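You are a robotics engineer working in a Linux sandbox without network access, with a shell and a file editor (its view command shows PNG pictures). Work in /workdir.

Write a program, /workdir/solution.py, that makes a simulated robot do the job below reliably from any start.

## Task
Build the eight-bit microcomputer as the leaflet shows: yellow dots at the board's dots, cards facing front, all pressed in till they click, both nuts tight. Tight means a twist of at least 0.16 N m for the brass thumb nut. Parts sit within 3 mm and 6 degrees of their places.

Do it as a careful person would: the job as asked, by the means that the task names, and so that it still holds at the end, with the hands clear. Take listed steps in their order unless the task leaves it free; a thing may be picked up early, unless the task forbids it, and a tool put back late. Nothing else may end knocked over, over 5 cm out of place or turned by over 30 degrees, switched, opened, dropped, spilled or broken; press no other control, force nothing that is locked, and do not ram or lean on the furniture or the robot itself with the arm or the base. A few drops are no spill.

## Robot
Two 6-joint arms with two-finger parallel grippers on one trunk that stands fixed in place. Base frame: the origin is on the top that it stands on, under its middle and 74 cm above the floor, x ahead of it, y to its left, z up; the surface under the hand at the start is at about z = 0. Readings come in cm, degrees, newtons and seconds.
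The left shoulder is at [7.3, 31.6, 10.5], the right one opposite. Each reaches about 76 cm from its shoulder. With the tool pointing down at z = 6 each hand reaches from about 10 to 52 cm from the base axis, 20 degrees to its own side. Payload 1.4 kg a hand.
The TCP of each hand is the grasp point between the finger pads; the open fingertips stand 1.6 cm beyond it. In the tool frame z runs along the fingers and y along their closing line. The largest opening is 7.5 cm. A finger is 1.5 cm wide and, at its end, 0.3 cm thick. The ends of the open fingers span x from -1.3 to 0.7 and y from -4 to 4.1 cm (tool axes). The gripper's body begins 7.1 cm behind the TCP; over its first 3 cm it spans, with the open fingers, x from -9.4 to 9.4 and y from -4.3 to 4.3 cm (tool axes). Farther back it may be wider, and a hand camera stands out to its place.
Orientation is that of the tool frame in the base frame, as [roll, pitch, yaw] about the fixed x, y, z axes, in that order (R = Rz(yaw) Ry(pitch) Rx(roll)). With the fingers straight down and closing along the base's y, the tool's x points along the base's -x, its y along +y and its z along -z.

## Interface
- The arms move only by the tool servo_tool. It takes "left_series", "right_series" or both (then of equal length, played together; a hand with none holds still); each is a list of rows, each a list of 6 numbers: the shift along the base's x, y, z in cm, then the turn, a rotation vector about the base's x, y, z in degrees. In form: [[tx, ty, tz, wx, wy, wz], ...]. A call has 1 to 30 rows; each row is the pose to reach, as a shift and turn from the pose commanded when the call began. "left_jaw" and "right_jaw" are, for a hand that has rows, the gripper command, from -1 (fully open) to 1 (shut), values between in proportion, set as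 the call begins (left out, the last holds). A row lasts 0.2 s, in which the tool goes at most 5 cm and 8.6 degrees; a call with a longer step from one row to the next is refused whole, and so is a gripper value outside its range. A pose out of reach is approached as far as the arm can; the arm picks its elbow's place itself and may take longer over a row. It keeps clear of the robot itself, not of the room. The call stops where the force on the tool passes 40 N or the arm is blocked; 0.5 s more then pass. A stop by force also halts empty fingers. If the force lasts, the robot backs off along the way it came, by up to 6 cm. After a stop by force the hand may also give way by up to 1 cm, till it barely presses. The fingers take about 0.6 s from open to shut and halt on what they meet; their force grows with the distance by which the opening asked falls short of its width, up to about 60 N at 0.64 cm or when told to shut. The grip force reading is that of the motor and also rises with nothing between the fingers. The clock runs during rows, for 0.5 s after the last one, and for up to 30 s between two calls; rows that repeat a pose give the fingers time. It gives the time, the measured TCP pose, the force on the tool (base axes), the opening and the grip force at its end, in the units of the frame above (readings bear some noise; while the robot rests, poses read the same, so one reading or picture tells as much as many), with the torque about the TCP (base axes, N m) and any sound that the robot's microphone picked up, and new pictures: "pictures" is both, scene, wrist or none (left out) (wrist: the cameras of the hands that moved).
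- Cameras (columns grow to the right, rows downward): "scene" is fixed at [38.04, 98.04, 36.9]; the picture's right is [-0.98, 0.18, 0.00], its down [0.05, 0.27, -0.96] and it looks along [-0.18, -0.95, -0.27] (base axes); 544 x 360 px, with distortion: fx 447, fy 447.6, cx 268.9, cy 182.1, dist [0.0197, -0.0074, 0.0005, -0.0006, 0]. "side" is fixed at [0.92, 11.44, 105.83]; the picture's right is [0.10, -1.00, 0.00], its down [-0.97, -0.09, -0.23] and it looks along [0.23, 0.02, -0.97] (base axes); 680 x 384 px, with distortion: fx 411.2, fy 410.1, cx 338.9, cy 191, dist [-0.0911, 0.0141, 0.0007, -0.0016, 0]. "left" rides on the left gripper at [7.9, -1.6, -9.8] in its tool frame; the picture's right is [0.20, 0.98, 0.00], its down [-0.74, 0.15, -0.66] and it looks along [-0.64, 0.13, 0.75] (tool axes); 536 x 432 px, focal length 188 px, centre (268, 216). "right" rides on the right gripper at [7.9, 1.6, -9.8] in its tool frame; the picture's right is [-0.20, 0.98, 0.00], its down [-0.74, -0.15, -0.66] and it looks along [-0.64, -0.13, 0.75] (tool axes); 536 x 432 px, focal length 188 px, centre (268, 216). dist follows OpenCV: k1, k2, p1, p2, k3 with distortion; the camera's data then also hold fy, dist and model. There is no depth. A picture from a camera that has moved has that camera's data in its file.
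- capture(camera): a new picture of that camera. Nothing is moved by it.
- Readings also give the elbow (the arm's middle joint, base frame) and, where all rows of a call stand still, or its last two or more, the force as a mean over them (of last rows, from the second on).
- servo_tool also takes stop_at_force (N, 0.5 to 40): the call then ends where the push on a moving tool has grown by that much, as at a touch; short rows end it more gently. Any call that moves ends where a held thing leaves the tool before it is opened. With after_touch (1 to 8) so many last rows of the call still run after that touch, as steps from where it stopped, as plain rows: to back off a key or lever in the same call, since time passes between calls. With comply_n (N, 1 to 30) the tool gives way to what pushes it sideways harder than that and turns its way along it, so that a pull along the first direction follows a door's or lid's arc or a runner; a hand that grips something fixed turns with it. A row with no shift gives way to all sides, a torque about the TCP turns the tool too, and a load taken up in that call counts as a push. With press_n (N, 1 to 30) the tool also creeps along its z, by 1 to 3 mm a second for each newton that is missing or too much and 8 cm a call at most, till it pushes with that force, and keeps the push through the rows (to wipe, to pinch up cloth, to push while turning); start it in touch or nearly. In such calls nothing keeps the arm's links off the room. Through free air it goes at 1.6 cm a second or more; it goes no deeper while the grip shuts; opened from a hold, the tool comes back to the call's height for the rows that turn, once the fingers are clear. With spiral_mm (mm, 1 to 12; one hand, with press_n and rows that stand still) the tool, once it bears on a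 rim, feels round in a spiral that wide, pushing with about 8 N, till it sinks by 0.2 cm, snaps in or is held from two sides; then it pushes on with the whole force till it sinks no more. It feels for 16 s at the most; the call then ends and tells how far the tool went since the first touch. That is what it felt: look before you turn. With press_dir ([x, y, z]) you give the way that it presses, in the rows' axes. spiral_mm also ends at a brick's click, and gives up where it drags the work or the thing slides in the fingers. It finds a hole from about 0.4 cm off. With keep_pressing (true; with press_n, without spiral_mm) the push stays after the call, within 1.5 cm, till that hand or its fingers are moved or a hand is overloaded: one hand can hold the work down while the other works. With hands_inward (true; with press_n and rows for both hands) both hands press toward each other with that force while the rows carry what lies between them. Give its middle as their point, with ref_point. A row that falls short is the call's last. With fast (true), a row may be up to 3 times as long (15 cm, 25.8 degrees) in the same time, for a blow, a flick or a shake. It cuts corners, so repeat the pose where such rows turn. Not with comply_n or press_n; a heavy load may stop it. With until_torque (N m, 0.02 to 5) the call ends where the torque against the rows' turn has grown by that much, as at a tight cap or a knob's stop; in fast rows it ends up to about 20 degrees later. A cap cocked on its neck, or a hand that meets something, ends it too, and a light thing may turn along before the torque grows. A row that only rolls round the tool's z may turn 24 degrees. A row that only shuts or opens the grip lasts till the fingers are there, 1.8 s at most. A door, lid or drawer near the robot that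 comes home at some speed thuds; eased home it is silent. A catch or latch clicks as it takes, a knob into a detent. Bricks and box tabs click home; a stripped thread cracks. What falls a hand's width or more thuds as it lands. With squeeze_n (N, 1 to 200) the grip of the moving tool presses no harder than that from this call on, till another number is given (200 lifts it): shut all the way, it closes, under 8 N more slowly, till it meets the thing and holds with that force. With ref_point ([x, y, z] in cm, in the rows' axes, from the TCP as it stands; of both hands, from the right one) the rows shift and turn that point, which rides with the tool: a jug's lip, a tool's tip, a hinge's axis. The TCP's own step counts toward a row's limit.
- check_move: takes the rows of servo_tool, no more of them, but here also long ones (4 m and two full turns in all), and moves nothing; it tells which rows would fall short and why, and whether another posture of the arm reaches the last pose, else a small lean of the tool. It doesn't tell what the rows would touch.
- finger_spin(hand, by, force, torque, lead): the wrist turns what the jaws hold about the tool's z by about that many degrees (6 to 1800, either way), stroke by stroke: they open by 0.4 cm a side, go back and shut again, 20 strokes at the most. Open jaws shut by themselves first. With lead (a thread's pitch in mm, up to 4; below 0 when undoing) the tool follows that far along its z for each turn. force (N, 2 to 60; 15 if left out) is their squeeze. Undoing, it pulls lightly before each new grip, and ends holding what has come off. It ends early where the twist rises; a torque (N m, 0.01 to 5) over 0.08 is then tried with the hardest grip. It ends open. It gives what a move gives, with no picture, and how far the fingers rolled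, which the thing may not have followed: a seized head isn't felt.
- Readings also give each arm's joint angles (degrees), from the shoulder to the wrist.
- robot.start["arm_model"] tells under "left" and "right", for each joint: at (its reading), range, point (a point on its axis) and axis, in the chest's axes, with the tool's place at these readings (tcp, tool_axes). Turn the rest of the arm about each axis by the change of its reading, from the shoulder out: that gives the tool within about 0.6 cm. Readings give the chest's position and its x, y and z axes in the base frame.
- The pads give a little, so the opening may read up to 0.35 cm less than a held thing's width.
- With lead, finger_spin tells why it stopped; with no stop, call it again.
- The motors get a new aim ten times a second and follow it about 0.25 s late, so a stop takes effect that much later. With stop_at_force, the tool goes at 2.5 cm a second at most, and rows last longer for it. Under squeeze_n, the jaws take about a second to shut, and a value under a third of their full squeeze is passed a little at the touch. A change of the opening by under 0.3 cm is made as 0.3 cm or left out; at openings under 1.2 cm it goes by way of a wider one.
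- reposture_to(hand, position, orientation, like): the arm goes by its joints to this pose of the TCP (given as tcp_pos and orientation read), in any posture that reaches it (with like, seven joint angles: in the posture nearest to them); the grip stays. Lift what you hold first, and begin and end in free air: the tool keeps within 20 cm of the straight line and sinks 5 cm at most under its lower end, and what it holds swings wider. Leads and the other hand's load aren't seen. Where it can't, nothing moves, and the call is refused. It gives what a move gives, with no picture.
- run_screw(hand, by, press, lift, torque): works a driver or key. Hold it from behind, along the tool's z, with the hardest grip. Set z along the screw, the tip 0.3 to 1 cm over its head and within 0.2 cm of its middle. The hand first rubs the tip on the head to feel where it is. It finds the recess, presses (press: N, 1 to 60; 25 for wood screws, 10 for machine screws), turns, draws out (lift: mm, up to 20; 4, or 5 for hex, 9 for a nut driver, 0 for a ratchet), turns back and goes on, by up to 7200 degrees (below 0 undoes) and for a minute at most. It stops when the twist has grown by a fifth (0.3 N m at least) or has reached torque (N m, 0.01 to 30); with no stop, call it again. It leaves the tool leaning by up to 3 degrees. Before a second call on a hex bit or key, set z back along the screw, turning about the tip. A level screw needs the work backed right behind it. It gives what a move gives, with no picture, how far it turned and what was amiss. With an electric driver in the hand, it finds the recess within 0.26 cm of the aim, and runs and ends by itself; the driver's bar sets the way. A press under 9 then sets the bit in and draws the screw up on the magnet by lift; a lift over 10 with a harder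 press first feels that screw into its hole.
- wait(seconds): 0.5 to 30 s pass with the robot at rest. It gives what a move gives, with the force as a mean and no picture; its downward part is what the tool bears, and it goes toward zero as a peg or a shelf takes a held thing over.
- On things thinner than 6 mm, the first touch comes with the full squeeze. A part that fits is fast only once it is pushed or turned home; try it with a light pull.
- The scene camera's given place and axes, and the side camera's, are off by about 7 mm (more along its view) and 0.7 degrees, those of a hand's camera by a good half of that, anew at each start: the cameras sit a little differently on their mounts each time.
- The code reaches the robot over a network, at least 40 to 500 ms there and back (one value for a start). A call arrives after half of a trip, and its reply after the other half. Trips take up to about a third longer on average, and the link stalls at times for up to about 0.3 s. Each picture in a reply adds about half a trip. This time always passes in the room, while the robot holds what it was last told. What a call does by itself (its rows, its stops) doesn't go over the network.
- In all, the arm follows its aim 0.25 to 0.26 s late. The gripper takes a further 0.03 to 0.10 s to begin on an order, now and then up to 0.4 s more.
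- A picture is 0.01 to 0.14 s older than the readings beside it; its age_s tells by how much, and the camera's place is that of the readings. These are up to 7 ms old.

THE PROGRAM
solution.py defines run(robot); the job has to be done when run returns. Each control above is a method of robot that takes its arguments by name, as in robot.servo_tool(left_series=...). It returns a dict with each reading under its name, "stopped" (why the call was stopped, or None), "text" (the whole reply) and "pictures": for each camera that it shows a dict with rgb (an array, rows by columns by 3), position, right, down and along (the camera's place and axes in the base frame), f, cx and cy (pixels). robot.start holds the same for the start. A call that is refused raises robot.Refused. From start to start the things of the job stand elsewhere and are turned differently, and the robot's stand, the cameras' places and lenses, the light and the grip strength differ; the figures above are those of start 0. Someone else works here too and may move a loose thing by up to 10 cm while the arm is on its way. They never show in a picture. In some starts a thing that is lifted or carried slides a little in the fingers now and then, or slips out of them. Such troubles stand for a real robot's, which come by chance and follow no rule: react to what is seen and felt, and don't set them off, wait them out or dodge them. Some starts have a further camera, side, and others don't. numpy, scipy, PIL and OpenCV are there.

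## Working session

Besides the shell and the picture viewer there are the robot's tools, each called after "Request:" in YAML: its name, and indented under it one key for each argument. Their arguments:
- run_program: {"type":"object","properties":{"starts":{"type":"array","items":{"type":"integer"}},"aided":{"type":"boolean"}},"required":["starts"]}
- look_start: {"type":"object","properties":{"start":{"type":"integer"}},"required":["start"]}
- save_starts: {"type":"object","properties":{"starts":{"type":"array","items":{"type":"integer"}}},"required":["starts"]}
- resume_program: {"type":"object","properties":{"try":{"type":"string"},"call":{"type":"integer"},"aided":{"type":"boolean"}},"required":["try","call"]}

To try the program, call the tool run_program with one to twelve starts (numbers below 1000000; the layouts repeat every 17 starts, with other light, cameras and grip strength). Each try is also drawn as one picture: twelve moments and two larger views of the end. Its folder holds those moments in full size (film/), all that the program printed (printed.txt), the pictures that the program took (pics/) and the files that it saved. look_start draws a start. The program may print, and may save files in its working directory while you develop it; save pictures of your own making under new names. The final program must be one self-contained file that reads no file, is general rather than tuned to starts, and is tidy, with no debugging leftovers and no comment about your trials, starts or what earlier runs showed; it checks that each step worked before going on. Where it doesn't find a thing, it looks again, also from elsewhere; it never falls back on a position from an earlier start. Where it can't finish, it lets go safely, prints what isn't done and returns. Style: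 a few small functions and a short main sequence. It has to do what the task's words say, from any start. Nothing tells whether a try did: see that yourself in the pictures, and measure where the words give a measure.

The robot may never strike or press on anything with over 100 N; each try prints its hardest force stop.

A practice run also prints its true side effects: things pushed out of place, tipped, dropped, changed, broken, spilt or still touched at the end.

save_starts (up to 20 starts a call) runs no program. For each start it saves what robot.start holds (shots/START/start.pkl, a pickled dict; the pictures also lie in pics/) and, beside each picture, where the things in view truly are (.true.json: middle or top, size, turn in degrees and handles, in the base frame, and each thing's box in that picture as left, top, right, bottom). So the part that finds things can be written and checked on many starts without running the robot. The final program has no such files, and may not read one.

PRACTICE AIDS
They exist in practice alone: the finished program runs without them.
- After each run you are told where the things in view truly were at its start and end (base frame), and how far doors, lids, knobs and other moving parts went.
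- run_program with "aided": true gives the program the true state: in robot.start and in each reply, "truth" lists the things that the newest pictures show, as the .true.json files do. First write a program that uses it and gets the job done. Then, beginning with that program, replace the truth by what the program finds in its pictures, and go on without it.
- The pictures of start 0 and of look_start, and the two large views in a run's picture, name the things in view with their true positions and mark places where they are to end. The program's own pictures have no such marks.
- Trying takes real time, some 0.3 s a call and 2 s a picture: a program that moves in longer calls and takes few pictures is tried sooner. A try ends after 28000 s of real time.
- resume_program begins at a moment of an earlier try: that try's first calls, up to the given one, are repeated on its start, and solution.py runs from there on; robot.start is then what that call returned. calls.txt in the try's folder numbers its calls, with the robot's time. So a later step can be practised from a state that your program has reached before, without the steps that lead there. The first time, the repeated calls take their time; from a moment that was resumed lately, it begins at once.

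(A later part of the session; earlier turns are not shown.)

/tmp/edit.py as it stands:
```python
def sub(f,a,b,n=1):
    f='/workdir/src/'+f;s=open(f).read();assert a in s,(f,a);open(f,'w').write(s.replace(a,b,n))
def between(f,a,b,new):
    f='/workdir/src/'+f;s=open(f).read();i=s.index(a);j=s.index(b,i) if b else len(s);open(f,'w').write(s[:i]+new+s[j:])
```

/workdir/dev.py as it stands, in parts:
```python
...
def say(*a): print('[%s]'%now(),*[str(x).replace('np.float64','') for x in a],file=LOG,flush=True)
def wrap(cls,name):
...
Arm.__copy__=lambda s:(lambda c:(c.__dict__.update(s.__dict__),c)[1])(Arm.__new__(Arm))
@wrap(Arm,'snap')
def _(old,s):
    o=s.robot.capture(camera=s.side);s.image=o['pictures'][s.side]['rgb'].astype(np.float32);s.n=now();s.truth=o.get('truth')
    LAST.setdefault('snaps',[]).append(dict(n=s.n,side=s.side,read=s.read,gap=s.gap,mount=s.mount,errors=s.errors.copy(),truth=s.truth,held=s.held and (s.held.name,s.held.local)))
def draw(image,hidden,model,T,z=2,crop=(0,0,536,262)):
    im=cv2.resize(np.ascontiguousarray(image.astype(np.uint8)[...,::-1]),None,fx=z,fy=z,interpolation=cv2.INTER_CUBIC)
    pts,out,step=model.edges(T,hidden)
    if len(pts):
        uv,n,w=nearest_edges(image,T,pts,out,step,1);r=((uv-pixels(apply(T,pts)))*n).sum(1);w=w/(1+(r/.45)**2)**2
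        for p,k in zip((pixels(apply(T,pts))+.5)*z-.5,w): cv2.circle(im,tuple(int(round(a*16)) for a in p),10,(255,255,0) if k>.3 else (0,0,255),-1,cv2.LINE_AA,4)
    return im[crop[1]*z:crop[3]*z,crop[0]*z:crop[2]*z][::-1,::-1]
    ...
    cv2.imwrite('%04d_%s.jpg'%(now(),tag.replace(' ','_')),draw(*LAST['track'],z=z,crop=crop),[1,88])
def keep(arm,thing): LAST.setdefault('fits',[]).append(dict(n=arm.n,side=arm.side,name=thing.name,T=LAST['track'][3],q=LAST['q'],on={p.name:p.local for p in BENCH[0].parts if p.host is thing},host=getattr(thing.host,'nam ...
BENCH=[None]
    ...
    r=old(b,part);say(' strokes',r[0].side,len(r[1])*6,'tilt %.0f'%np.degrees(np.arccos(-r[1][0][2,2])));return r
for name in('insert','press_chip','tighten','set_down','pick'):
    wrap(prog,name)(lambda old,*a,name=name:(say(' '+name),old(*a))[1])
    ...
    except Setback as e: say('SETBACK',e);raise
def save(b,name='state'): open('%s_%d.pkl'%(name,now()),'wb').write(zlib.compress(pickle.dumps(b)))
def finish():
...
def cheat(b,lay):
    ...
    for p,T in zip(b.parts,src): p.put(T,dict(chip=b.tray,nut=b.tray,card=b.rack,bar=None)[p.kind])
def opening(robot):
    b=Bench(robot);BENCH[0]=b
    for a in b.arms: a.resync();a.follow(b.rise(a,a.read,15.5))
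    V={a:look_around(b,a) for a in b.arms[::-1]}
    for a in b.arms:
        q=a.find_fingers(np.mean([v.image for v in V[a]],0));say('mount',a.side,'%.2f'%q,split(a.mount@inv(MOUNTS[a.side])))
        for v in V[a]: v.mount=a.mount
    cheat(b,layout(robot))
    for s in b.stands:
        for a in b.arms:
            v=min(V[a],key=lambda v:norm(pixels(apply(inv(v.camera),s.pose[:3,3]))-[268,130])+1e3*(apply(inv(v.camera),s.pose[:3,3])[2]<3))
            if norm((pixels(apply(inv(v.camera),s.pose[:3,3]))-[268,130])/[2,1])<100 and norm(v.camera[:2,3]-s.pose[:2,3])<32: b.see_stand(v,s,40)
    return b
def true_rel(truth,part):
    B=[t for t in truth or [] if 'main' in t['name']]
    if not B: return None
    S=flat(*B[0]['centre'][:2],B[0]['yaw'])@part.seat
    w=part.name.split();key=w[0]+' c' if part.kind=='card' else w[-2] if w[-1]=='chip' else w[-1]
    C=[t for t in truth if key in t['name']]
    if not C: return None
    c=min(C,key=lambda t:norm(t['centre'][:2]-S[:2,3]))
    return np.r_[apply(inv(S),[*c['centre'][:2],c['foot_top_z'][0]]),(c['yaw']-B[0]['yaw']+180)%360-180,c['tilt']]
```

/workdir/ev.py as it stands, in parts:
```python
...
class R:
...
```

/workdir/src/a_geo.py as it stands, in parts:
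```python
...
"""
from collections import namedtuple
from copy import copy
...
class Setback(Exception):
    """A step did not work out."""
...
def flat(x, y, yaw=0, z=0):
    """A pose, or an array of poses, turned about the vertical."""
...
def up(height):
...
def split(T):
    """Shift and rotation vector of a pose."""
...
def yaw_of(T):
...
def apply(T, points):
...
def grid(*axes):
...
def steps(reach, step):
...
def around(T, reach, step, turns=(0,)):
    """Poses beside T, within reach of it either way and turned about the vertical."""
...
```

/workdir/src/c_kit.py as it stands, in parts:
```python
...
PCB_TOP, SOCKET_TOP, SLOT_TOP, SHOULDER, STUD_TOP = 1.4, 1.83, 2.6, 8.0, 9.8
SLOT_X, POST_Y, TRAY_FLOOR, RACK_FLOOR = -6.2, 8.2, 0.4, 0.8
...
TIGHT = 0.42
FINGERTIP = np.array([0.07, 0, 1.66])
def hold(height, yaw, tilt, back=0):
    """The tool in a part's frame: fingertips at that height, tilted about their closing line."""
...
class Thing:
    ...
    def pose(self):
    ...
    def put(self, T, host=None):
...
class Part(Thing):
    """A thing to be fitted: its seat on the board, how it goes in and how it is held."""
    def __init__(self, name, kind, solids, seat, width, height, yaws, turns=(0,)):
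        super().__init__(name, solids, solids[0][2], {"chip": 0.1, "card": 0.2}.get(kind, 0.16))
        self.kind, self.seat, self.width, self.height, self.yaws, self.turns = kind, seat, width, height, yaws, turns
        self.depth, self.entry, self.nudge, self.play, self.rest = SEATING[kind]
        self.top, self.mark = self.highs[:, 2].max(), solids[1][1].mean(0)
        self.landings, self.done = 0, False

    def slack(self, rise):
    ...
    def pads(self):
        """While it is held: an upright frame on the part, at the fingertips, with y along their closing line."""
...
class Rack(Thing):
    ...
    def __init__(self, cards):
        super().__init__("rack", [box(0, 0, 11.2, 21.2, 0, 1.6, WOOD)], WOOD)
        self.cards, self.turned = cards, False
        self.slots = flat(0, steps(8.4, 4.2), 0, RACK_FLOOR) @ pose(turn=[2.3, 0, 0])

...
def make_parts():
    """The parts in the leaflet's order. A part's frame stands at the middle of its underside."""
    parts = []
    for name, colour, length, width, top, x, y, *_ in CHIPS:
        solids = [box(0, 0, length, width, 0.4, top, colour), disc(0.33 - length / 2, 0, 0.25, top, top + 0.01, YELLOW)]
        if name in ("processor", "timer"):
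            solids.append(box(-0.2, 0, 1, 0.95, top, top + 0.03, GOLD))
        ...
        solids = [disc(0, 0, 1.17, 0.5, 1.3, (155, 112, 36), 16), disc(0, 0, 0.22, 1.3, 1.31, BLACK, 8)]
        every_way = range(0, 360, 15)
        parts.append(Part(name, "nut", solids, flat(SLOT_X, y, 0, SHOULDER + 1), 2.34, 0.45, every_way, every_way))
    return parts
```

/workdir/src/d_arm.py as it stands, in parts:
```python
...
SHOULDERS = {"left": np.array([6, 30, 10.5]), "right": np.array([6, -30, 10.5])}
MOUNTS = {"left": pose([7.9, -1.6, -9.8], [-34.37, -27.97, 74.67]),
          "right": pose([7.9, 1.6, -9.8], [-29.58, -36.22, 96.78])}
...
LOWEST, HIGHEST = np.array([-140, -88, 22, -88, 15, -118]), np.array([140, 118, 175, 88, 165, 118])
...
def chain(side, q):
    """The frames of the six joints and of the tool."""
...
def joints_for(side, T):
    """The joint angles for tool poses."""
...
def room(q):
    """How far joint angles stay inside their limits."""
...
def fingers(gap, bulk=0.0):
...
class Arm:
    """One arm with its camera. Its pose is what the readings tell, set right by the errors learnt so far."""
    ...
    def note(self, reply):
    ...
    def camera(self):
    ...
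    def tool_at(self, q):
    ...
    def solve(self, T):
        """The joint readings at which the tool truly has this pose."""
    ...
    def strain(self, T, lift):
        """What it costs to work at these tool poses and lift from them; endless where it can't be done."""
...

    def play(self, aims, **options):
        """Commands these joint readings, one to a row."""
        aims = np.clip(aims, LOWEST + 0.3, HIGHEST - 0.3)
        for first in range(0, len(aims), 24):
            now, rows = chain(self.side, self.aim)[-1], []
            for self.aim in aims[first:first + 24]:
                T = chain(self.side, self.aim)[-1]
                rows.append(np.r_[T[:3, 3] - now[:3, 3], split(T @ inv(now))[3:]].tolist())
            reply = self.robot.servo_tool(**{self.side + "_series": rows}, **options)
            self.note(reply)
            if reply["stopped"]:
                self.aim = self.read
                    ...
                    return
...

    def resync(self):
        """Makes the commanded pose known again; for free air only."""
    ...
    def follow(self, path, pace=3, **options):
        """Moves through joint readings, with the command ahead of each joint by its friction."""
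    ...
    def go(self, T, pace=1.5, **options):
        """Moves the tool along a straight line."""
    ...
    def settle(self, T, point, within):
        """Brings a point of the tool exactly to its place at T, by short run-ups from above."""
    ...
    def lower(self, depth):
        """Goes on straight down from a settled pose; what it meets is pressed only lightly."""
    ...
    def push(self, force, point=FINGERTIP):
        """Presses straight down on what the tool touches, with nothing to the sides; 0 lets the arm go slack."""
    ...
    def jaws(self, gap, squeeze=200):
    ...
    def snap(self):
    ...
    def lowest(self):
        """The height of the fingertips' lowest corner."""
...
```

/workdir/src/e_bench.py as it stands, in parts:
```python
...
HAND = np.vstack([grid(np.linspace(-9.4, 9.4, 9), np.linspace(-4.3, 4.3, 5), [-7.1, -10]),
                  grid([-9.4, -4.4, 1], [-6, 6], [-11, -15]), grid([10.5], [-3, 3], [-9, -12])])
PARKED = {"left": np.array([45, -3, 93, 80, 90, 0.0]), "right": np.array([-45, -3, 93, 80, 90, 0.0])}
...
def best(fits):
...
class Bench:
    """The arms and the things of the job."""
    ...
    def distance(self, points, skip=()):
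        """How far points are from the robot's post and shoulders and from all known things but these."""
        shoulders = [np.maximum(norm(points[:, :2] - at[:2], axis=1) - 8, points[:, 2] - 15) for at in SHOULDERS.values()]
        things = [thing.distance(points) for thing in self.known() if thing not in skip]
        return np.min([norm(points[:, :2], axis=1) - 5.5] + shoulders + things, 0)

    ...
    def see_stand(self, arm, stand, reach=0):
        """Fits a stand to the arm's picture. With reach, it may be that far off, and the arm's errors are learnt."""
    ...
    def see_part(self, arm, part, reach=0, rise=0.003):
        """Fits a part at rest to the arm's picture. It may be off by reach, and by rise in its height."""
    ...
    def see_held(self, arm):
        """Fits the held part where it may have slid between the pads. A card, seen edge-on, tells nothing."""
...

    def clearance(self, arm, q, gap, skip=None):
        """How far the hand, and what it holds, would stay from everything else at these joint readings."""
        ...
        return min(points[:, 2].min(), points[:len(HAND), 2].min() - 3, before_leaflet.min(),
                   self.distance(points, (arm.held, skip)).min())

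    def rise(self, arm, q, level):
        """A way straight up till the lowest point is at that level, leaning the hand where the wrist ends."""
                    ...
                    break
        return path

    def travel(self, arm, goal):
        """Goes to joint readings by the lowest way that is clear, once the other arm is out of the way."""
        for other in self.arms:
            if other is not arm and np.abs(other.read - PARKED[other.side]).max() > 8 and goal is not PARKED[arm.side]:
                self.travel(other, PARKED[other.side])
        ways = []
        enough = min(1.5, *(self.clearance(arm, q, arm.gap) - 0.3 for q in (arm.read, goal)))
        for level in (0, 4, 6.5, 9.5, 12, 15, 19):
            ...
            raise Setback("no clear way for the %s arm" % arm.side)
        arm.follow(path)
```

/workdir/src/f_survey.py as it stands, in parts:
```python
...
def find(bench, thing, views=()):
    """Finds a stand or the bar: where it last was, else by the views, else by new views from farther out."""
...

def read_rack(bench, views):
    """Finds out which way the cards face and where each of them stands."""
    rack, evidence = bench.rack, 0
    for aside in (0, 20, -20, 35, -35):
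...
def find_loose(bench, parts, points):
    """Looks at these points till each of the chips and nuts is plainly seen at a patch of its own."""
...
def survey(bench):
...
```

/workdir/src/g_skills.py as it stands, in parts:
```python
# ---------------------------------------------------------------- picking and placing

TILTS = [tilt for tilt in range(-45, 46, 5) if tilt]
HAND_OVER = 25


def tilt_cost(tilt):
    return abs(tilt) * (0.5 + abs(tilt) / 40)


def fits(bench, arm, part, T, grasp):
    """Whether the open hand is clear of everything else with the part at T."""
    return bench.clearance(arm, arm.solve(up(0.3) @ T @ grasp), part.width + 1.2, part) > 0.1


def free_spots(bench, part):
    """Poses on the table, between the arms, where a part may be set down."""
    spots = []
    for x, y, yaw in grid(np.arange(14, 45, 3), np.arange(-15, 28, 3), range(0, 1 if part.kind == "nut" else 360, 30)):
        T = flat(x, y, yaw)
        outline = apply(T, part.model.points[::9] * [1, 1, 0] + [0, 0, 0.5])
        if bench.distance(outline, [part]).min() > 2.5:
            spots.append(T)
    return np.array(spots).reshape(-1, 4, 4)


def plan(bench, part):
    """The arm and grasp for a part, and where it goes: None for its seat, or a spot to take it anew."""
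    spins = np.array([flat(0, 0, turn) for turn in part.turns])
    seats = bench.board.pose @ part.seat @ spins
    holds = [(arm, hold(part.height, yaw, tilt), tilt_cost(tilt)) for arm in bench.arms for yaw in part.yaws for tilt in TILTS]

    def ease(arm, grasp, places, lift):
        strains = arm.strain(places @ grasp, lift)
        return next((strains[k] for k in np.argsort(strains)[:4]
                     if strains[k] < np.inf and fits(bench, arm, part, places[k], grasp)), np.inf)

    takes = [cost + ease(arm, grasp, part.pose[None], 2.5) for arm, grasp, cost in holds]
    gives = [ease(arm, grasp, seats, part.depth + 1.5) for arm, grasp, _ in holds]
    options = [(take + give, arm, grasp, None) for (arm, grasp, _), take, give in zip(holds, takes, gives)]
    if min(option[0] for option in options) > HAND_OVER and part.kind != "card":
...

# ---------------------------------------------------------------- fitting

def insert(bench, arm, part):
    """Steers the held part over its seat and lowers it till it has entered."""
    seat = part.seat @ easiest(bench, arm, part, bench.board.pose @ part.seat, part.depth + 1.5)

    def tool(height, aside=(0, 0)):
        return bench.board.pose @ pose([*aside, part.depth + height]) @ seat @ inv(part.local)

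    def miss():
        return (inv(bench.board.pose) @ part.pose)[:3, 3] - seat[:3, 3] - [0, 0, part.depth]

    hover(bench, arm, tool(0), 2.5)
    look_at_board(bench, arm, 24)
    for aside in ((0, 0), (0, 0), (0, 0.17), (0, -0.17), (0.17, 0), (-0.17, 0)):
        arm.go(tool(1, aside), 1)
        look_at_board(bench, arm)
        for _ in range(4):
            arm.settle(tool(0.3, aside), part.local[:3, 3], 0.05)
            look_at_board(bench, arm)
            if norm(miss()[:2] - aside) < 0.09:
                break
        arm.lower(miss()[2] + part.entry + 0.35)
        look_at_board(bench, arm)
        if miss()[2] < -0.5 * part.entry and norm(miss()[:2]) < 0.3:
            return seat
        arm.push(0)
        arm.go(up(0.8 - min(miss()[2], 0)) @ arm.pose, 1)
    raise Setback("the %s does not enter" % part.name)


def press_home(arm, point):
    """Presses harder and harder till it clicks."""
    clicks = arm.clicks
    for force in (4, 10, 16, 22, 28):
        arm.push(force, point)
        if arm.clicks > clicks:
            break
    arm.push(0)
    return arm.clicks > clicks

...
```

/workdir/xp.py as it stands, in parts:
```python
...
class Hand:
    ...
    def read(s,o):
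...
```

```bash
cd /workdir && python - <<'E'
from edit import *
sub('e_bench.py','''axis=1) - 8, points[:, 2] - 15)''','''axis=1) - 4.5, points[:, 2] - 15)''')
sub('e_bench.py','''[norm(points[:, :2], axis=1) - 5.5]''','''[norm(points[:, :2], axis=1) - 2]''')
sub('e_bench.py','''def clearance(self, arm, q, gap, skip=None):''','''def clearance(self, arm, q, gap, skip=()):''')
sub('e_bench.py','''self.distance(points, (arm.held, skip)).min())''','''self.distance(points, [arm.held, *skip]).min())''')
sub('e_bench.py','''    def travel(self, arm, goal):
        """Goes to joint readings by the lowest way that is clear, once the other arm is out of the way."""
        for other in self.arms:
            if other is not arm and np.abs(other.read - PARKED[other.side]).max() > 8 and goal is not PARKED[arm.side]:
                self.travel(other, PARKED[other.side])
        ways = []
''','''    def make_way(self, arm=None):
        """Parks every arm but this one."""
        for other in self.arms:
            if other is not arm and np.abs(other.read - PARKED[other.side]).max() > 8:
                other.follow(self.way(other, PARKED[other.side]))

    def travel(self, arm, goal):
        self.make_way(arm)
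        arm.follow(self.way(arm, goal))

    def way(self, arm, goal):
        """The lowest way to joint readings that is clear."""
        ways = []
''')
sub('e_bench.py','''        arm.follow(path)
''','''        return path
''')
sub('d_arm.py','''    def play(self, aims, **options):
        """Commands these joint readings, one to a row."""
        aims = np.clip(aims, LOWEST + 0.3, HIGHEST - 0.3)
        for first in range(0, len(aims), 24):
            now, rows = chain(self.side, self.aim)[-1], []
            for self.aim in aims[first:first + 24]:
                T = chain(self.side, self.aim)[-1]
                rows.append(np.r_[T[:3, 3] - now[:3, 3], split(T @ inv(now))[3:]].tolist())
            reply = self.robot.servo_tool(**{self.side + "_series": rows}, **options)
            self.note(reply)
''','''    def series(self, aims):
        """The rows that take the command on through these joint readings."""
        now, *poses = (chain(self.side, q)[-1] for q in [self.aim, *aims])
        return {self.side + "_series": [np.r_[T[:3, 3] - now[:3, 3], split(T @ inv(now))[3:]].tolist() for T in poses]}

    def can_reach(self, q):
        """Whether the arm is clear of the robot's own body at these joint readings."""
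        return "no clear posture" not in self.robot.check_move(**self.series(np.linspace(self.aim, q, 7)[1:]))["text"]

    def play(self, aims, **options):
        """Commands these joint readings, one to a row."""
        aims = np.clip(aims, LOWEST + 0.3, HIGHEST - 0.3)
        for batch in np.split(aims, range(24, len(aims), 24)):
            reply = self.robot.servo_tool(**self.series(batch), **options)
            self.aim = batch[-1]
            self.note(reply)
''')
sub('c_kit.py','''        self.landings, self.done = 0, False
''','''        self.landings, self.tries, self.done = 0, Counter(), False
''')
sub('a_geo.py','from collections import namedtuple','from collections import Counter, namedtuple')
sub('c_kit.py','self.cards, self.turned = cards, False','self.cards, self.home = cards, None')
sub('f_survey.py','''    read_rack(bench, views)
''','''    read_rack(bench, views)
    bench.rack.home = bench.rack.pose
''')
open('src/g_skills.py','w').write('''# ---------------------------------------------------------------- picking and placing

TILTS = [tilt for tilt in range(-45, 46, 5) if tilt]


def fits(bench, arm, part, T, grasp):
    """Whether the open hand is clear of the other things and of the robot itself with the part at T."""
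    q = arm.solve(up(0.3) @ T @ grasp)
    mates = [card for card in bench.rack.cards if card.host is part.host is bench.rack]
    if bench.clearance(arm, q, part.width + 1.2, [part, *mates]) < 0.1:
        return False
    hand = apply(arm.tool_at(q), HAND)[:, :2]
    if norm(hand - SHOULDERS[arm.side][:2], axis=1).min() > 12 and norm(hand, axis=1).min() > 7:
        return True
    bench.make_way(arm)
    return arm.can_reach(q)


def free_spots(bench, part):
    """Poses on the table, between the arms, where a part may be set down."""
    spots = flat(*grid(np.arange(17, 45, 3), np.arange(-18, 28, 3), range(0, 360, 30)).T)
    outline = part.model.points[::9] * [1, 1, 0] + [0, 0, 0.5]
    return [T for T in spots if norm(T[:2, 3] - SHOULDERS["left"][:2]) > 16 and bench.distance(apply(T, outline), [part]).min() > 2.5]


def swivels(bench, card):
    """Poses to which a card may be turned together with its rack, which must stay near its own place."""
    rack, poses = bench.rack, []
    for T in around(card.pose, 0, 1, steps(21, 7)):
        after = T @ inv(card.local)
        change = split(inv(rack.home) @ after)
        if norm(change[:2]) < 3.5 and abs(change[5]) < 23 and bench.distance(apply(after, rack.model.points), [rack, *rack.cards]).min() > 0.5:
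            poses.append(T)
    return poses


def plan(bench, part):
    """The arm and grasp for a part, and where it goes: None for its seat, or a spot to take it anew."""
    spots = swivels(bench, part) if part.kind == "card" else free_spots(bench, part)
    places = np.array([part.pose, *(bench.board.pose @ part.seat @ flat(0, 0, part.turns)), *spots, part.pose])
    seats, between = slice(1, 1 + len(part.turns)), slice(1 + len(part.turns), None)
    detour = (60 if part.kind == "card" else 25) + 0.1 * norm(places[between, :2, 3] - part.pose[:2, 3], axis=1)
    keys = [(arm, yaw, tilt) for arm in bench.arms for yaw in part.yaws for tilt in TILTS]
    holds = [(arm, hold(part.height, yaw, tilt, 1.5 * (part.kind == "bar"))) for arm, yaw, tilt in keys]
    effort = np.array([abs(key[2]) * (0.5 + abs(key[2]) / 40) + 6 * part.tries[key] for key in keys])
    costs, checked = np.array([arm.strain(places @ grasp, max(2.5, part.depth + 1.5)) for arm, grasp in holds]), set()
    while True:
        take, give = effort + costs[:, 0], costs[:, seats].min(1)
        there, onward = take[:, None] + costs[:, between], (effort + give)[:, None] + costs[:, between]
        via = there.min(0) + onward.min(0) + detour
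        first = last = np.argmin(take + give)
        if (take + give)[first] <= via.min():
            stop = []
        else:
            stop = [between.start + via.argmin()]
            first, last = there[:, via.argmin()].argmin(), onward[:, via.argmin()].argmin()
        legs = [(first, 0), (last, 1 + costs[last, seats].argmin())] + [(k, place) for k in (first, last) for place in stop]
        if max(costs[leg] for leg in legs) == np.inf:
            raise Setback("no arm can bring the %s to its place" % part.name)
        if checked.issuperset(legs):
            part.tries[keys[first]] += 1
            return *holds[first], places[stop[0]] if stop else None
        k, place = next(leg for leg in legs if leg not in checked)
        checked.add((k, place))
        if not fits(bench, holds[k][0], part, places[place], holds[k][1]):
            costs[k, place] = np.inf


def easiest(bench, arm, part, T, lift):
    """Of the ways in which the held part may lie at T, the one that suits the arm best."""
    spins = flat(0, 0, part.turns)
    tools = T @ spins @ inv(part.local)
    cramped = [bench.clearance(arm, arm.solve(up(lift) @ tool), arm.gap) < 0.3 for tool in tools]
    return spins[np.argmin(arm.strain(tools, lift) + 0.05 * np.abs(joints_for(arm.side, tools)[:, 5]) + 99 * np.array(cramped))]


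def hover(bench, arm, T, height):
    foot = (T @ arm.held.local)[2, 3] if arm.held else apply(T, FINGERTIP)[2]
    bench.travel(arm, bench.rise(arm, arm.solve(T), foot + height)[-1])


def correct_height(arm, part, rise):
    """Puts a part higher or lower, on the line along which the arm's camera saw it."""
    way = part.pose[:3, 3] - arm.camera[:3, 3]
    part.put(pose(way * rise / way[2]) @ part.pose, part.host)


def look_at(bench, arm, part, reach=0):
    """Takes a picture and fits a part at rest, after its stand. A card is where its rack puts it."""
    arm.snap()
    stand = part.host and bench.see_stand(arm, part.host, reach)
    if part.kind == "card":
        return stand
    return bench.see_part(arm, part, reach * (0.4 if stand else 0.8), 0.3 if part.host is bench.board else 0.003)


def approach(bench, arm, part, grasp):
    """Brings the open fingers over a part; false if it lies so differently that the grasp no longer suits."""
    hover(bench, arm, part.pose @ grasp, 4)
    arm.jaws(part.width + 1.8)
    before = part.pose
    if not look_at(bench, arm, part, 3):
        raise Setback("the %s is not where it was" % part.name)
    return norm(split(inv(before) @ part.pose)[3:]) < 15


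def grip(bench, arm, part, grasp):
    """Steers the fingers round a part and shuts them. What lies on flat ground has its height felt first."""
    arm.go(up(1.6) @ part.pose @ grasp)
    look_at(bench, arm, part)
    grounded = part.host in (None, bench.tray)
    if grounded:
        arm.settle(up(0.5) @ part.pose @ grasp, FINGERTIP, 0.15)
        arm.lower(part.height + 1.1)
        correct_height(arm, part, arm.lowest() - part.pose[2, 3])

    def offset():
        return split(inv(part.pose @ grasp @ pose(FINGERTIP)) @ arm.pose @ pose(FINGERTIP))

    for _ in range(3):
        arm.settle(part.pose @ grasp, FINGERTIP, 0.07)
        if grounded:
            arm.snap()
            bench.see_part(arm, part)
        else:
            look_at(bench, arm, part)
        if norm(offset()[:3]) < 0.15:
            break
    arm.push(0)
    arm.jaws(0, 30 if part.kind == "chip" else 60)
    if abs(arm.gap - part.width) > 0.3:
        raise Setback("the fingers missed the %s" % part.name)
    off = offset() * [1, 0, 1, 0, 1, 0]
    part.put(arm.pose @ inv(grasp @ pose(FINGERTIP) @ pose(off[:3], off[3:]) @ pose(-FINGERTIP)), arm)
    arm.held = part


def let_go(arm, host):
    part = arm.held
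    arm.push(0)
    arm.held = None
    part.put(part.pose, host)
    arm.jaws(part.width + 1.2)
    arm.go(up(part.top - part.height + 0.8) @ arm.pose, 1)


def set_down(bench, arm, spot, host=None):
    part = arm.held
    T = spot @ easiest(bench, arm, part, spot, 2.5) @ inv(part.local)
    hover(bench, arm, T, 2.5)
    arm.settle(up(0.6) @ T, part.local[:3, 3], 0.2)
    arm.lower(1.4)
    let_go(arm, host)
    part.put(flat(*part.pose[:2, 3], yaw_of(part.pose), spot[2, 3]), host)


def swivel(bench, arm, slot, spot):
    """Turns the rack a little by the card that the hand grips in it."""
    card = arm.held
    arm.go(spot @ inv(card.local), 0.5)
    bench.rack.put(card.pose @ inv(slot))
    let_go(arm, bench.rack)
    card.local = slot


def fetch(bench, part):
    """Gets a part into a hand that can fit it, by way of a better place if need be."""
    for _ in range(4):
        arm, grasp, spot = plan(bench, part)
        if not approach(bench, arm, part, grasp):
            continue
        part.source = part.host, part.local
        grip(bench, arm, part, grasp)
        if spot is not None and part.kind == "card":
            swivel(bench, arm, part.source[1], pose(part.pose[:3, 3] - spot[:3, 3]) @ spot)
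            continue
        arm.go(up(1.5) @ arm.pose, 1)
        if spot is None:
            return
        set_down(bench, arm, spot)
    raise Setback("the %s can't be handed over" % part.name)


''')
open('src/h_fitting.py','w').write('''# ---------------------------------------------------------------- fitting

# Where a part is tried in turn, in units of its play: along the way it may slide in the pads, and along their closing line.
FEELING = [(0, 0), (0, 0), (1, 0), (-1, 0), (0, 1), (0, -1), (2, 0), (-2, 0), (1, 1), (-1, -1), (1, -1), (-1, 1), (3, 0), (-3, 0)]


def look_at_board(bench, arm, reach=0):
    arm.snap()
    if not bench.see_stand(arm, bench.board, reach) and not bench.see_stand(arm, bench.board, 3):
        raise Setback("the board is not where it was")
    if arm.held:
        bench.see_held(arm)


def offset_from(bench, part, T):
    """Where a part is from a pose on the board."""
    return (inv(bench.board.pose) @ part.pose)[:3, 3] - T[:3, 3]


def land(bench, arm, T, height, within, sink):
    """Steers the held part to that height over a pose on the board and lets it down lightly, by sink beyond the pose."""
    part = arm.held
    arm.go(bench.board.pose @ up(height + 0.7) @ T @ inv(part.local), 1)
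    look_at_board(bench, arm)
    for _ in range(4):
        arm.settle(bench.board.pose @ up(height) @ T @ inv(part.local), part.local[:3, 3], within / 2)
        look_at_board(bench, arm)
        if norm(offset_from(bench, part, T)[:2]) < within:
            break
    arm.lower(offset_from(bench, part, T)[2] + sink + 0.35)
    arm.push(part.nudge, part.local[:3, 3])
    look_at_board(bench, arm)
    return offset_from(bench, part, T)


def lift(arm, height):
    arm.push(0)
    arm.go(up(height) @ arm.pose, 1)


def gauge(bench, arm, mouth):
    """Sets the held part on solid ground beside its seat, which tells how high it sits in the fingers."""
    part = arm.held
    rest = pose(np.multiply(part.rest, [1, -np.sign(mouth[1, 3]), 1])) @ mouth
    arm.go(bench.board.pose @ up(1.3 - part.rest[2]) @ rest @ inv(part.local), 1)
    error = land(bench, arm, rest, 0.6, 0.2, 0.3)[2]
    if abs(error) > 0.85:
        raise Setback("the %s sits badly in the fingers" % part.name)
    correct_height(arm, part, -error)
    lift(arm, 1 - part.rest[2])


def insert(bench, arm, part):
    """Steers the held part over its seat and feels about till it has entered; gives the seat."""
    seat = part.seat @ easiest(bench, arm, part, bench.board.pose @ part.seat, part.depth + 1.5)
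    mouth, gauged = up(part.depth) @ seat, None
    hover(bench, arm, bench.board.pose @ mouth @ inv(part.local), 2.5)
    look_at_board(bench, arm, 3)
    for _ in range(8):
        if gauged is None:
            gauge(bench, arm, mouth)
            gauged = part.local
        aside = (mouth @ part.pads())[:3, :2] @ FEELING[part.landings % len(FEELING)] * part.play
        part.landings += 1
        miss = land(bench, arm, pose(aside) @ mouth, 0.3, 0.09, part.entry)
        if norm((part.local - gauged)[:3, 3]) > 0.2:
            gauged = None
        elif miss[2] < -0.5 * part.entry and norm(miss[:2]) < 0.45:
            return seat
        lift(arm, 0.8 - min(miss[2], 0))
    raise Setback("the %s does not enter" % part.name)


def press_home(arm, point, most):
    """Presses harder and harder till it clicks."""
    clicks = arm.clicks
    for force in range(7, most + 1, 3):
        try:
            arm.push(force, point)
        except Setback:
            if arm.clicks <= clicks:
                raise
        if arm.clicks > clicks:
            break
    arm.push(0)
    return arm.clicks > clicks


def press_top(bench, arm, part):
    """Presses on the middle of a part that stands in its seat, with the lower corners of the fingertips."""
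    corner = min(([x, 0, FINGERTIP[2]] for x in (-0.56, 0.71)), key=lambda point: apply(arm.pose, point)[2])
    arm.jaws(np.clip(part.width / 2 - 0.4, 0, 1.2))
    for _ in range(3):
        look_at_board(bench, arm)
        above = apply(bench.board.pose @ part.seat, [0, 0, part.top + part.depth + 0.2])
        T = pose(above - apply(arm.pose, corner)) @ arm.pose
        if norm(T[:3, 3] - arm.pose[:3, 3]) < 0.15:
            break
        arm.settle(T, corner, 0.08)
    arm.lower(part.entry + 0.7)
    clicked = press_home(arm, corner, 28)
    arm.go(up(1.5) @ arm.pose, 1)
    if not clicked:
        raise Setback("the %s did not click" % part.name)


def strokes(bench, part):
    """The arm, and the tool poses in the board's frame, for the longest clockwise stroke on a nut."""
    options = []
    for arm in bench.arms:
        for tilt in range(-35, 36, 5):
            tools = np.array([part.seat @ hold(0.5, -yaw, tilt) for yaw in range(0, 720, 6)])
            free = room(joints_for(arm.side, bench.board.pose @ up(0.5) @ tools) - arm.errors[:6]) > 5
            for run in np.split(np.arange(len(free)), np.flatnonzero(~free)):
                if len(run) > 6:
                    options.append((min(len(run), 38) * 0.9 ** (abs(tilt) / 5), arm, tools[run[1:38]]))
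    for _, arm, tools in sorted(options, key=lambda option: -option[0]):
        if all(fits(bench, arm, part, bench.board.pose, T) for T in tools[::4]):
            return arm, tools
    raise Setback("no arm can turn the %s" % part.name)


def tighten(bench, part):
    """Runs a nut down stroke by stroke, till the wrist feels well over the twist that is asked."""
    arm, tools = strokes(bench, part)
    hover(bench, arm, bench.board.pose @ tools[0], 2)
    arm.jaws(3.6)
    look_at_board(bench, arm, 3)
    for _ in range(4000 // (6 * len(tools)) + 3):
        arm.settle(bench.board.pose @ tools[0], FINGERTIP, 0.1)
        look_at_board(bench, arm)
        path = [arm.solve(bench.board.pose @ T) for T in tools]
        arm.follow(path[:1])
        arm.jaws(0, 50)
        if abs(arm.gap - part.width) > 0.3:
            raise Setback("the %s is not on its stud" % part.name)
        arm.follow(path[1:], until_torque=0.25)
        reached = np.argmin(norm(np.array(path) - arm.read, axis=1))
        while reached < len(path) - 1 and arm.twist < TIGHT:
            reached += 1
            arm.follow([path[reached]])
        tight = arm.twist >= TIGHT
        arm.push(0)
        arm.jaws(3.6)
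        if tight:
            arm.go(up(1.8) @ arm.pose, 1)
            return arm
        arm.follow(path[reached::-1])
    raise Setback("the %s does not get tight" % part.name)


def inspect(bench, arm, part):
    """Makes sure by a picture that a part lies in its seat."""
    seat = part.local
    if not look_at(bench, arm, part) or norm((part.local - seat)[:3, 3]) > 0.45:
        raise Setback("the %s is not seen in its seat" % part.name)
    part.local = seat


def fit(bench, part):
    if part.host not in bench.arms:
        fetch(bench, part)
    arm = part.host
    seat = insert(bench, arm, part)
    if part.kind == "bar":
        arm.lower(offset_from(bench, part, seat)[2] + 0.4)
        arm.push(part.nudge, part.local[:3, 3])
        if offset_from(bench, part, seat)[2] > 0.35:
            raise Setback("the bar does not go down")
    clicked = part.kind in ("chip", "card") and press_home(arm, part.local[:3, 3], 13 if part.kind == "chip" else 22)
    let_go(arm, bench.board)
    part.local = seat
    if part.kind in ("chip", "card") and not clicked:
        press_top(bench, arm, part)
    if part.kind == "nut":
        arm = tighten(bench, part)
    if part.kind in ("bar", "nut"):
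        inspect(bench, arm, part)
    part.done = True


# ---------------------------------------------------------------- the job

def back_off(bench, arm):
    """Frees a hand and lifts it; a part that has slipped from its fingers lies somewhere below."""
    if arm.held and arm.gap < arm.held.width - 0.4:
        arm.held.put(arm.held.pose)
        arm.held = None
    if not arm.held and arm.gap < 6:
        arm.jaws(arm.gap + 1.2)
    if arm.lowest() < 14:
        arm.follow(bench.rise(arm, arm.read, arm.lowest() + 3.5), 1)
    arm.resync()


def recover(bench, part):
    """After a setback, finds out again where things are, and has the part ready for a new try."""
    for arm in bench.arms:
        back_off(bench, arm)
    if part.host in bench.arms:
        find(bench, bench.board)
        host, local = part.source
        if part.kind != "card" and host is not bench.board:
            set_down(bench, part.host, host.pose @ local if host else local, host)
    elif part.kind == "bar":
        find(bench, part)
    elif part.host is bench.rack:
        find(bench, bench.rack)
    elif part.kind != "card":
        find_loose(bench, [part], part.pose[:3, 3] * [1, 1, 0] + [[0, 0, 0], *grid([-6, 6], [-6, 6], [0])])
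    else:
        raise Setback("the %s can't be taken up again" % part.name)


def persist(bench, part):
    """Fits a part, with a few new tries where something goes wrong."""
    for attempt in range(7):
        try:
            if attempt:
                recover(bench, part)
            return fit(bench, part)
        except Setback as setback:
            last = setback
    raise last


def withdraw(bench):
    """Puts down what is still held and takes both hands clear."""
    for arm in bench.arms:
        back_off(bench, arm)
        if arm.held:
            set_down(bench, arm, min(free_spots(bench, arm.held), key=lambda T: arm.strain(T @ inv(arm.held.local), 2.5)))
    bench.make_way()


def run(robot):
    bench = Bench(robot)
    try:
        survey(bench)
        for part in bench.parts:
            persist(bench, part)
    except (Setback, robot.Refused) as setback:
        print("Stopped: %s. Not fitted: %s." % (setback, ", ".join(part.name for part in bench.parts if not part.done)))
    try:
        withdraw(bench)
    except (Setback, robot.Refused) as setback:
        print("The hands are not parked: %s." % setback)
''')
sub('c_kit.py','self.landings, self.tries, self.done = 0, Counter(), False','self.source, self.landings, self.tries, self.done = None, 0, Counter(), False')
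sub('c_kit.py','''        every_way = range(0, 360, 15)
        parts.append(Part(name, "nut", solids, flat(SLOT_X, y, 0, SHOULDER + 1), 2.34, 0.45, every_way, every_way))''','''        parts.append(Part(name, "nut", solids, flat(SLOT_X, y, 0, SHOULDER + 1), 2.34, 0.45, range(0, 360, 30), range(0, 360, 15)))''')
E
cat > plantest.py <<'E'
from ev import *
Arm.can_reach=lambda s,q:(ASK.append(1),np.min(norm(apply(s.tool_at(q),HAND)[:,:2]-SHOULDERS[s.side][:2],axis=1))>6.5)[1]
Bench.make_way=lambda *a:None
for lay in map(int,sys.argv[1:]):
    b=Bench(R());cheat(b,lay);b.rack.home=b.rack.pose;out=[];t0=time.time();ASK=[]
    for p in b.parts:
        s=''
        try:
            for _ in range(3):
                a,g,spot=prog.plan(b,p);s+='%s%.0f'%(a.side[0],np.degrees(np.arccos(-g[2,2])))
                if spot is None: break
                if p.kind=='card': s+='[%.0f]'%(yaw_of(spot)-yaw_of(p.pose));b.rack.put(spot@inv(p.local))
                else: p.put(spot)
                s+='>'
        except Setback: s+='FAIL'
        p.put(b.board.pose@p.seat,b.board)
        if p.kind=='nut':
            try: a,t=prog.strokes(b,p);s+='(%s%.0f:%d)'%(a.side[0],np.degrees(np.arccos(-t[0][2,2])),6*len(t))
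            except Setback: s+='(FAIL)'
        out.append(s)
    print(lay,' '.join(out[:7]),'|',' '.join(out[7:12]),'|',' '.join(out[12:]),'%.0fs'%(time.time()-t0),len(ASK),flush=True)
E
python - <<'E'
s=open('/workdir/dev.py').read()
i=s.index("for name in('insert'");j=s.index("def save(")
s=s[:i]+'''for name in('insert','press_top','tighten','set_down','grip','gauge','swivel','recover','inspect','withdraw'):
    wrap(prog,name)(lambda old,*a,name=name:(say(' '+name),old(*a))[1])
@wrap(prog,'fit')
def _(old,b,part):
    BENCH[0]=b;save(b);say('FIT',part.name,'real %.0f cpu %.0f'%(time.time()-T0,time.process_time()))
    try: return old(b,part)
    except Setback as e: say('SETBACK',e);raise
@wrap(prog,'recover')
def _(old,b,part):
    try: return old(b,part)
    except Setback as e: say('SETBACK in recover',e);raise
@wrap(prog,'best')
def _(old,fits):
    r=old(fits);LAST['best']=r;return r
def note_fit(arm,thing,kind):
    f=LAST['best']
    LAST.setdefault('fits',[]).append(dict(n=arm.n,side=arm.side,name=thing.name,kind=kind,T=inv(arm.camera)@thing.pose,q=f.quality,w=f.worth,on={p.name:p.local for p in BENCH[0].parts if p.host is thing},host=getattr(thing.host,'name',None) or getattr(thing.host,'side',None)))
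@wrap(Bench,'see_stand')
def _(old,b,arm,stand,reach=0):
    BENCH[0]=b;P=stand.pose;r=old(b,arm,stand,reach);f=LAST['best'];note_fit(arm,stand,'stand')
    say('    see',stand.name,'' if r else 'NOT','w %.2f q %.2f'%f[:2],reach or '',split(inv(P)@stand.pose));return r
@wrap(Bench,'see_part')
def _(old,b,arm,part,*a):
    P=part.pose;r=old(b,arm,part,*a);f=LAST['best'];note_fit(arm,part,'part')
    say('    see',part.name,'' if r else 'NOT','w %.2f q %.2f'%f[:2],split(inv(P)@part.pose)[[0,1,2,5]]);return r
@wrap(Bench,'see_held')
def _(old,b,arm):
    part=arm.held;P=part.pose;old(b,arm);f=LAST['best'];note_fit(arm,part,'held')
    tr=true_rel(getattr(arm,'truth',None),part);e=split(inv(b.board.pose@part.seat)@part.pose)
    say('    held','w %.2f q %.2f'%f[:2],'moved %.2f'%norm((part.pose-P)[:3,3]),'rel',e[[0,1,2,5]],'true',tr)
@wrap(prog,'land')
def _(old,b,arm,T,*a):
    r=old(b,arm,T,*a);say('  landed',(T-arm.held.seat)[:3,3],'miss',r);return r
@wrap(prog,'correct_height')
def _(old,arm,part,rise): say('  height %.2f'%rise);old(arm,part,rise)
@wrap(Arm,'can_reach')
def _(old,s,q):
    r=old(s,q);say('   can_reach',s.side,q,r);return r
@wrap(Bench,'sight')
def _(old,b,arm,thing,places,slack,tries=1,*a,**k):
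    r=old(b,arm,thing,places,slack,tries,*a,**k)
    if tries==5: say('  confirm',thing.name,['%.2f/%.2f'%f[:2] for f in r],split(max(r,key=lambda f:f.worth).pose) if r else '')
    return r
@wrap(Arm,'calibrate')
def _(old,s,views): old(s,views);say('mount',s.side,split(s.mount@inv(MOUNTS[s.side])),'gain',s.gain)
@wrap(prog,'facing')
def _(old,view,card):
    r=old(view,card)
    if r: say('    facing',card.name,'%.2f'%r)
    return r
@wrap(prog,'find_loose')
def _(old,b,parts,points):
    old(b,parts,points)
    for p in parts: say('  found',p.name,getattr(p.host,'name',None),split(p.local)[[0,1,2,5]])
@wrap(prog,'survey')
def _(old,b):
    BENCH[0]=b;old(b);say('SURVEYED',[split(t.pose)[[0,1,5]] for t in b.stands+[b.parts[12]]],[round(c.local[1,3],1) for c in b.rack.cards])
'''+s[j:]
i=s.index("@wrap(Arm,'snap')");j=s.index("def draw(")
s=s[:i]+'''@wrap(Arm,'snap')
def _(old,s):
    robot=s.robot;got=[]
    class Spy:
        def capture(_,**k): got.append(robot.capture(**k));return got[0]
    s.robot=Spy();old(s);s.robot=robot;s.n=now();s.truth=got[0].get('truth')
    LAST.setdefault('snaps',[]).append(dict(n=s.n,side=s.side,read=s.read,gap=s.gap,mount=s.mount,gain=s.gain,errors=s.errors.copy(),truth=s.truth,held=s.held and (s.held.name,s.held.local)))
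'''+s[j:]
i=s.index("def opening(");j=s.index("def true_rel")
s=s[:i]+s[j:]
s=s.replace("def keep(","def _keep(")
open('/workdir/dev.py','w').write(s)
E
./build.sh; export OMP_NUM_THREADS=1; (python plantest.py 0 1 2 3 4 5 6 7 8 > /tmp/p0 2>&1 & python plantest.py 9 10 11 12 13 14 15 16 > /tmp/p1 2>&1; wait); cat /tmp/p0 /tmp/p1
```

```text
0 l5 l15 l5 l5 r10 r15 r5 | l5 l5 l5 l5 l5 | l5 l15(l10:168) l5(l0:222) 8s 2
1 r5 r5 r5 r5 r5 r5 r5 | l5 l20 l5 l5 l5 | l5 r20(l5:222) r10(l0:222) 8s 4
2 l10 l15 l5 l5 r5 r15 r5 | l5 l5 l5 l5 l5 | r15>l5 l25(l5:222) l10(l0:222) 9s 15
3 r25 r10 r20 r5 r10 r5 r5 | l5 l5 l5 l5 l5 | l5 r20(l0:222) r5(r0:222) 8s 4
4 l15 l20 l5 l5 r5 r10 r5 | l5 l5 l5 l5 l5 | l5 r5>l5(l0:222) l20(l5:222) 8s 26
5 r5 r5 l5 l5 r5 r5 l5 | l5 l5 l5 l5 l5[21]>l10 | l5 l25(l0:222) r25(r30:114) 9s 138
6 l5 l20 l5 l5 r5>l5 l15 r5>l20 | l5 l5 l5 l5 l5 | l5 r15(l0:222) l5(l0:222) 9s 30
7 l5 l5 l5 l5 l5 l15 l5 | l5[21]>l5 l10 l5 l5 l5 | l5 l5(l5:222) l5(l0:222) 8s 31
8 r10 r10 r5 r5 r5 r5 r5 | l5 l5 l5 l5 l5 | l5 r5>l5(l0:222) r25(l0:222) 9s 9
9 r5 r5 r5 r5 r5 r5 r5 | l10 l5 l5 l5 l5 | l10 r20(l15:138) r5(l0:222) 8s 5
10 l15 r25 l5 l5 r5 r10 r5 | l5 l25 l5 l5 l5 | l5 r5>l5(l5:222) l10(l0:222) 9s 12
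11 l5 l5 l5 l5 l5 l5 l5 | l5 l5 l5 l5 l5 | l5 l5(l5:222) l5(l0:222) 8s 4
12 r5 r5 r5 r20>r5 r5 r5 r15 | l15 l10 l10 l5 l5 | r15 r25(l25:138) r5(r0:222) 9s 14
13 r5 r5 r5 r5 r5 r5 r5 | l15 l15 l10 l10 l5 | r10 r20(r25:126) r5(r0:222) 8s 6
14 r5>l5 r5>l5 r5>l5 r5>l5 r5>l5 r5>l5 r10>l5 | l10 l10 l15 l15 l20 | l15 r5(r0:222) r15(r20:138) 13s 7
15 l5 l5 l5 l5 l5 r5 l5 | l5 l5 l5 l5 l5 | l5 l15(l0:222) l5(l0:222) 8s 7
16 r5 r5 r5 r30>r5 r5 r5 r30>r5 | l5 l5 l5 l5 l5 | l5 r5(l0:222) r5(r0:222) 10s 24
```

```bash
cd /workdir && cat > solution.py <<'E'
import sys; sys.path.insert(0,'/workdir')
from dev import *
def run(robot):
  try:
    b=Bench(robot);prog.survey(b)
    for k in (0,7): prog.persist(b,b.parts[k])
    prog.withdraw(b)
  except Exception: say(traceback.format_exc());print('crash')
  finally: finish()
E
```

```text
(no output)
```

Request:
run_program:
  starts: [56,58]
  aided: true

```text
start 56: the program ran to its end; ended at 414 s after 201 calls; force stops 0; side effects: none; picture: runs/027_start56/film.png
truly, at the start (base frame, cm): green main board middle [23.0, 14.2, 4.9], turned -88.0 degrees; hold-down bar middle [29.8, 30.4, 0.5], turned -88.0 degrees; white processor chip middle [34.0, -7.5, 0.8], turned -90.0 degrees; black memory chip middle [24.5, -14.4, 0.8], turned -90.0 degrees; black memory chip middle [29.2, -7.2, 0.8], turned -90.0 degrees; grey window chip middle [19.6, -7.2, 0.8], turned -90.0 degrees; purple timer chip middle [29.3, -14.4, 0.8], turned -90.0 degrees; silver clock module middle [34.1, -14.9, 0.9], turned -90.0 degrees; blue relay middle [19.7, -14.4, 1.3], turned -90.0 degrees; red circuit card middle [28.0, 43.1, 3.9], turned -108.0 degrees; yellow circuit card middle [20.0, 45.8, 3.9], turned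 -108.0 degrees; blue circuit card middle [36.0, 40.5, 3.9], turned -108.0 degrees; white circuit card middle [32.0, 41.8, 3.9], turned -108.0 degrees; black circuit card middle [24.0, 44.4, 3.9], turned -108.0 degrees; brass thumb nut middle [38.9, -14.1, 1.1], turned -90.0 degrees; brass thumb nut middle [38.8, -6.9, 1.1], turned -90.0 degrees
truly, at the end (base frame, cm): green main board middle [23.0, 14.2, 4.9], turned -88.0 degrees; hold-down bar middle [29.8, 30.4, 0.5], turned -88.0 degrees; white processor chip middle [29.5, 8.6, 1.9], turned -88.0 degrees; black memory chip middle [24.5, -14.4, 0.8], turned -90.0 degrees; black memory chip middle [29.2, -7.2, 0.8], turned -90.0 degrees; grey window chip middle [19.6, -7.2, 0.8], turned -90.0 degrees; purple timer chip middle [29.3, -14.4, 0.8], turned -90.0 degrees; silver clock module middle [34.1, -14.9, 0.9], turned -90.0 degrees; blue relay middle [19.7, -14.4, 1.3], turned -90.0 degrees; red circuit card middle [28.0, 20.6, 4.9], turned -88.0 degrees; yellow circuit card middle [20.0, 45.8, 3.9], turned -108.0 degrees; blue circuit card middle [36.0, 40.5, 3.9], turned -108.0 degrees; white circuit card middle [32.0, 41.8, 3.9], turned -108.0 degrees; black circuit card middle [24.0, 44.4, 3.9], turned -108.0 degrees; brass thumb nut middle [38.9, -14.1, 1.1], turned -90.0 degrees; brass thumb nut middle [38.8, -6.9, 1.1], turned -90.0 degrees

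start 58: the program ran to its end; ended at 670 s after 278 calls; force stops 0; side effects: none; picture: runs/027_start58/film.png
truly, at the start (base frame, cm): green main board middle [31.0, 21.5, 4.9], turned 14.0 degrees; hold-down bar middle [38.1, 38.9, 0.5], turned -76.0 degrees; white processor chip middle [29.0, -0.2, 0.8], turned -89.0 degrees; black memory chip middle [19.6, -7.3, 0.8], turned -89.0 degrees; black memory chip middle [24.2, 0.0, 0.8], turned -89.0 degrees; grey window chip middle [14.6, -0.2, 0.8], turned -89.0 degrees; purple timer chip middle [24.4, -7.1, 0.8], turned -89.0 degrees; silver clock module middle [29.2, -7.6, 0.9], turned -89.0 degrees; blue relay middle [14.8, -7.4, 1.3], turned -89.0 degrees; red circuit card middle [19.8, 54.3, 3.9], turned -78.0 degrees; yellow circuit card middle [11.6, 52.6, 3.9], turned -78.0 degrees; blue circuit card middle [28.1, 56.0, 3.9], turned -78.0 degrees; white circuit card middle [24.0, 55.2, 3.9], turned -78.0 degrees; black circuit card middle [15.7, 53.4, 3.9], turned -78.0 degrees; brass thumb nut middle [33.9, -6.7, 1.1], turned -89.0 degrees; brass thumb nut middle [33.8, 0.5, 1.1], turned -89.0 degrees
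truly, at the end (base frame, cm): green main board middle [31.0, 21.5, 4.9], turned 14.0 degrees; hold-down bar middle [38.1, 38.9, 0.5], turned -76.0 degrees; white processor chip middle [35.1, 29.0, 1.9], turned 14.0 degrees; black memory chip middle [19.5, -7.3, 0.8], turned -89.0 degrees; black memory chip middle [24.2, 0.0, 0.8], turned -89.0 degrees; grey window chip middle [14.6, -0.2, 0.8], turned -89.0 degrees; purple timer chip middle [24.3, -7.2, 0.8], turned -89.0 degrees; silver clock module middle [29.2, -7.6, 0.9], turned -89.0 degrees; blue relay middle [14.7, -7.4, 1.3], turned -89.0 degrees; red circuit card middle [23.7, 25.0, 4.9], turned 14.0 degrees; yellow circuit card middle [12.4, 51.0, 3.9], turned -64.0 degrees; blue circuit card middle [27.6, 58.1, 3.9], turned -64.0 degrees; white circuit card middle [23.8, 56.4, 3.9], turned -64.0 degrees; black circuit card middle [16.2, 52.8, 3.9], turned -64.0 degrees; brass thumb nut middle [33.9, -6.7, 1.1], turned -89.0 degrees; brass thumb nut middle [33.7, -0.3, 1.1], turned -86.0 degrees
```

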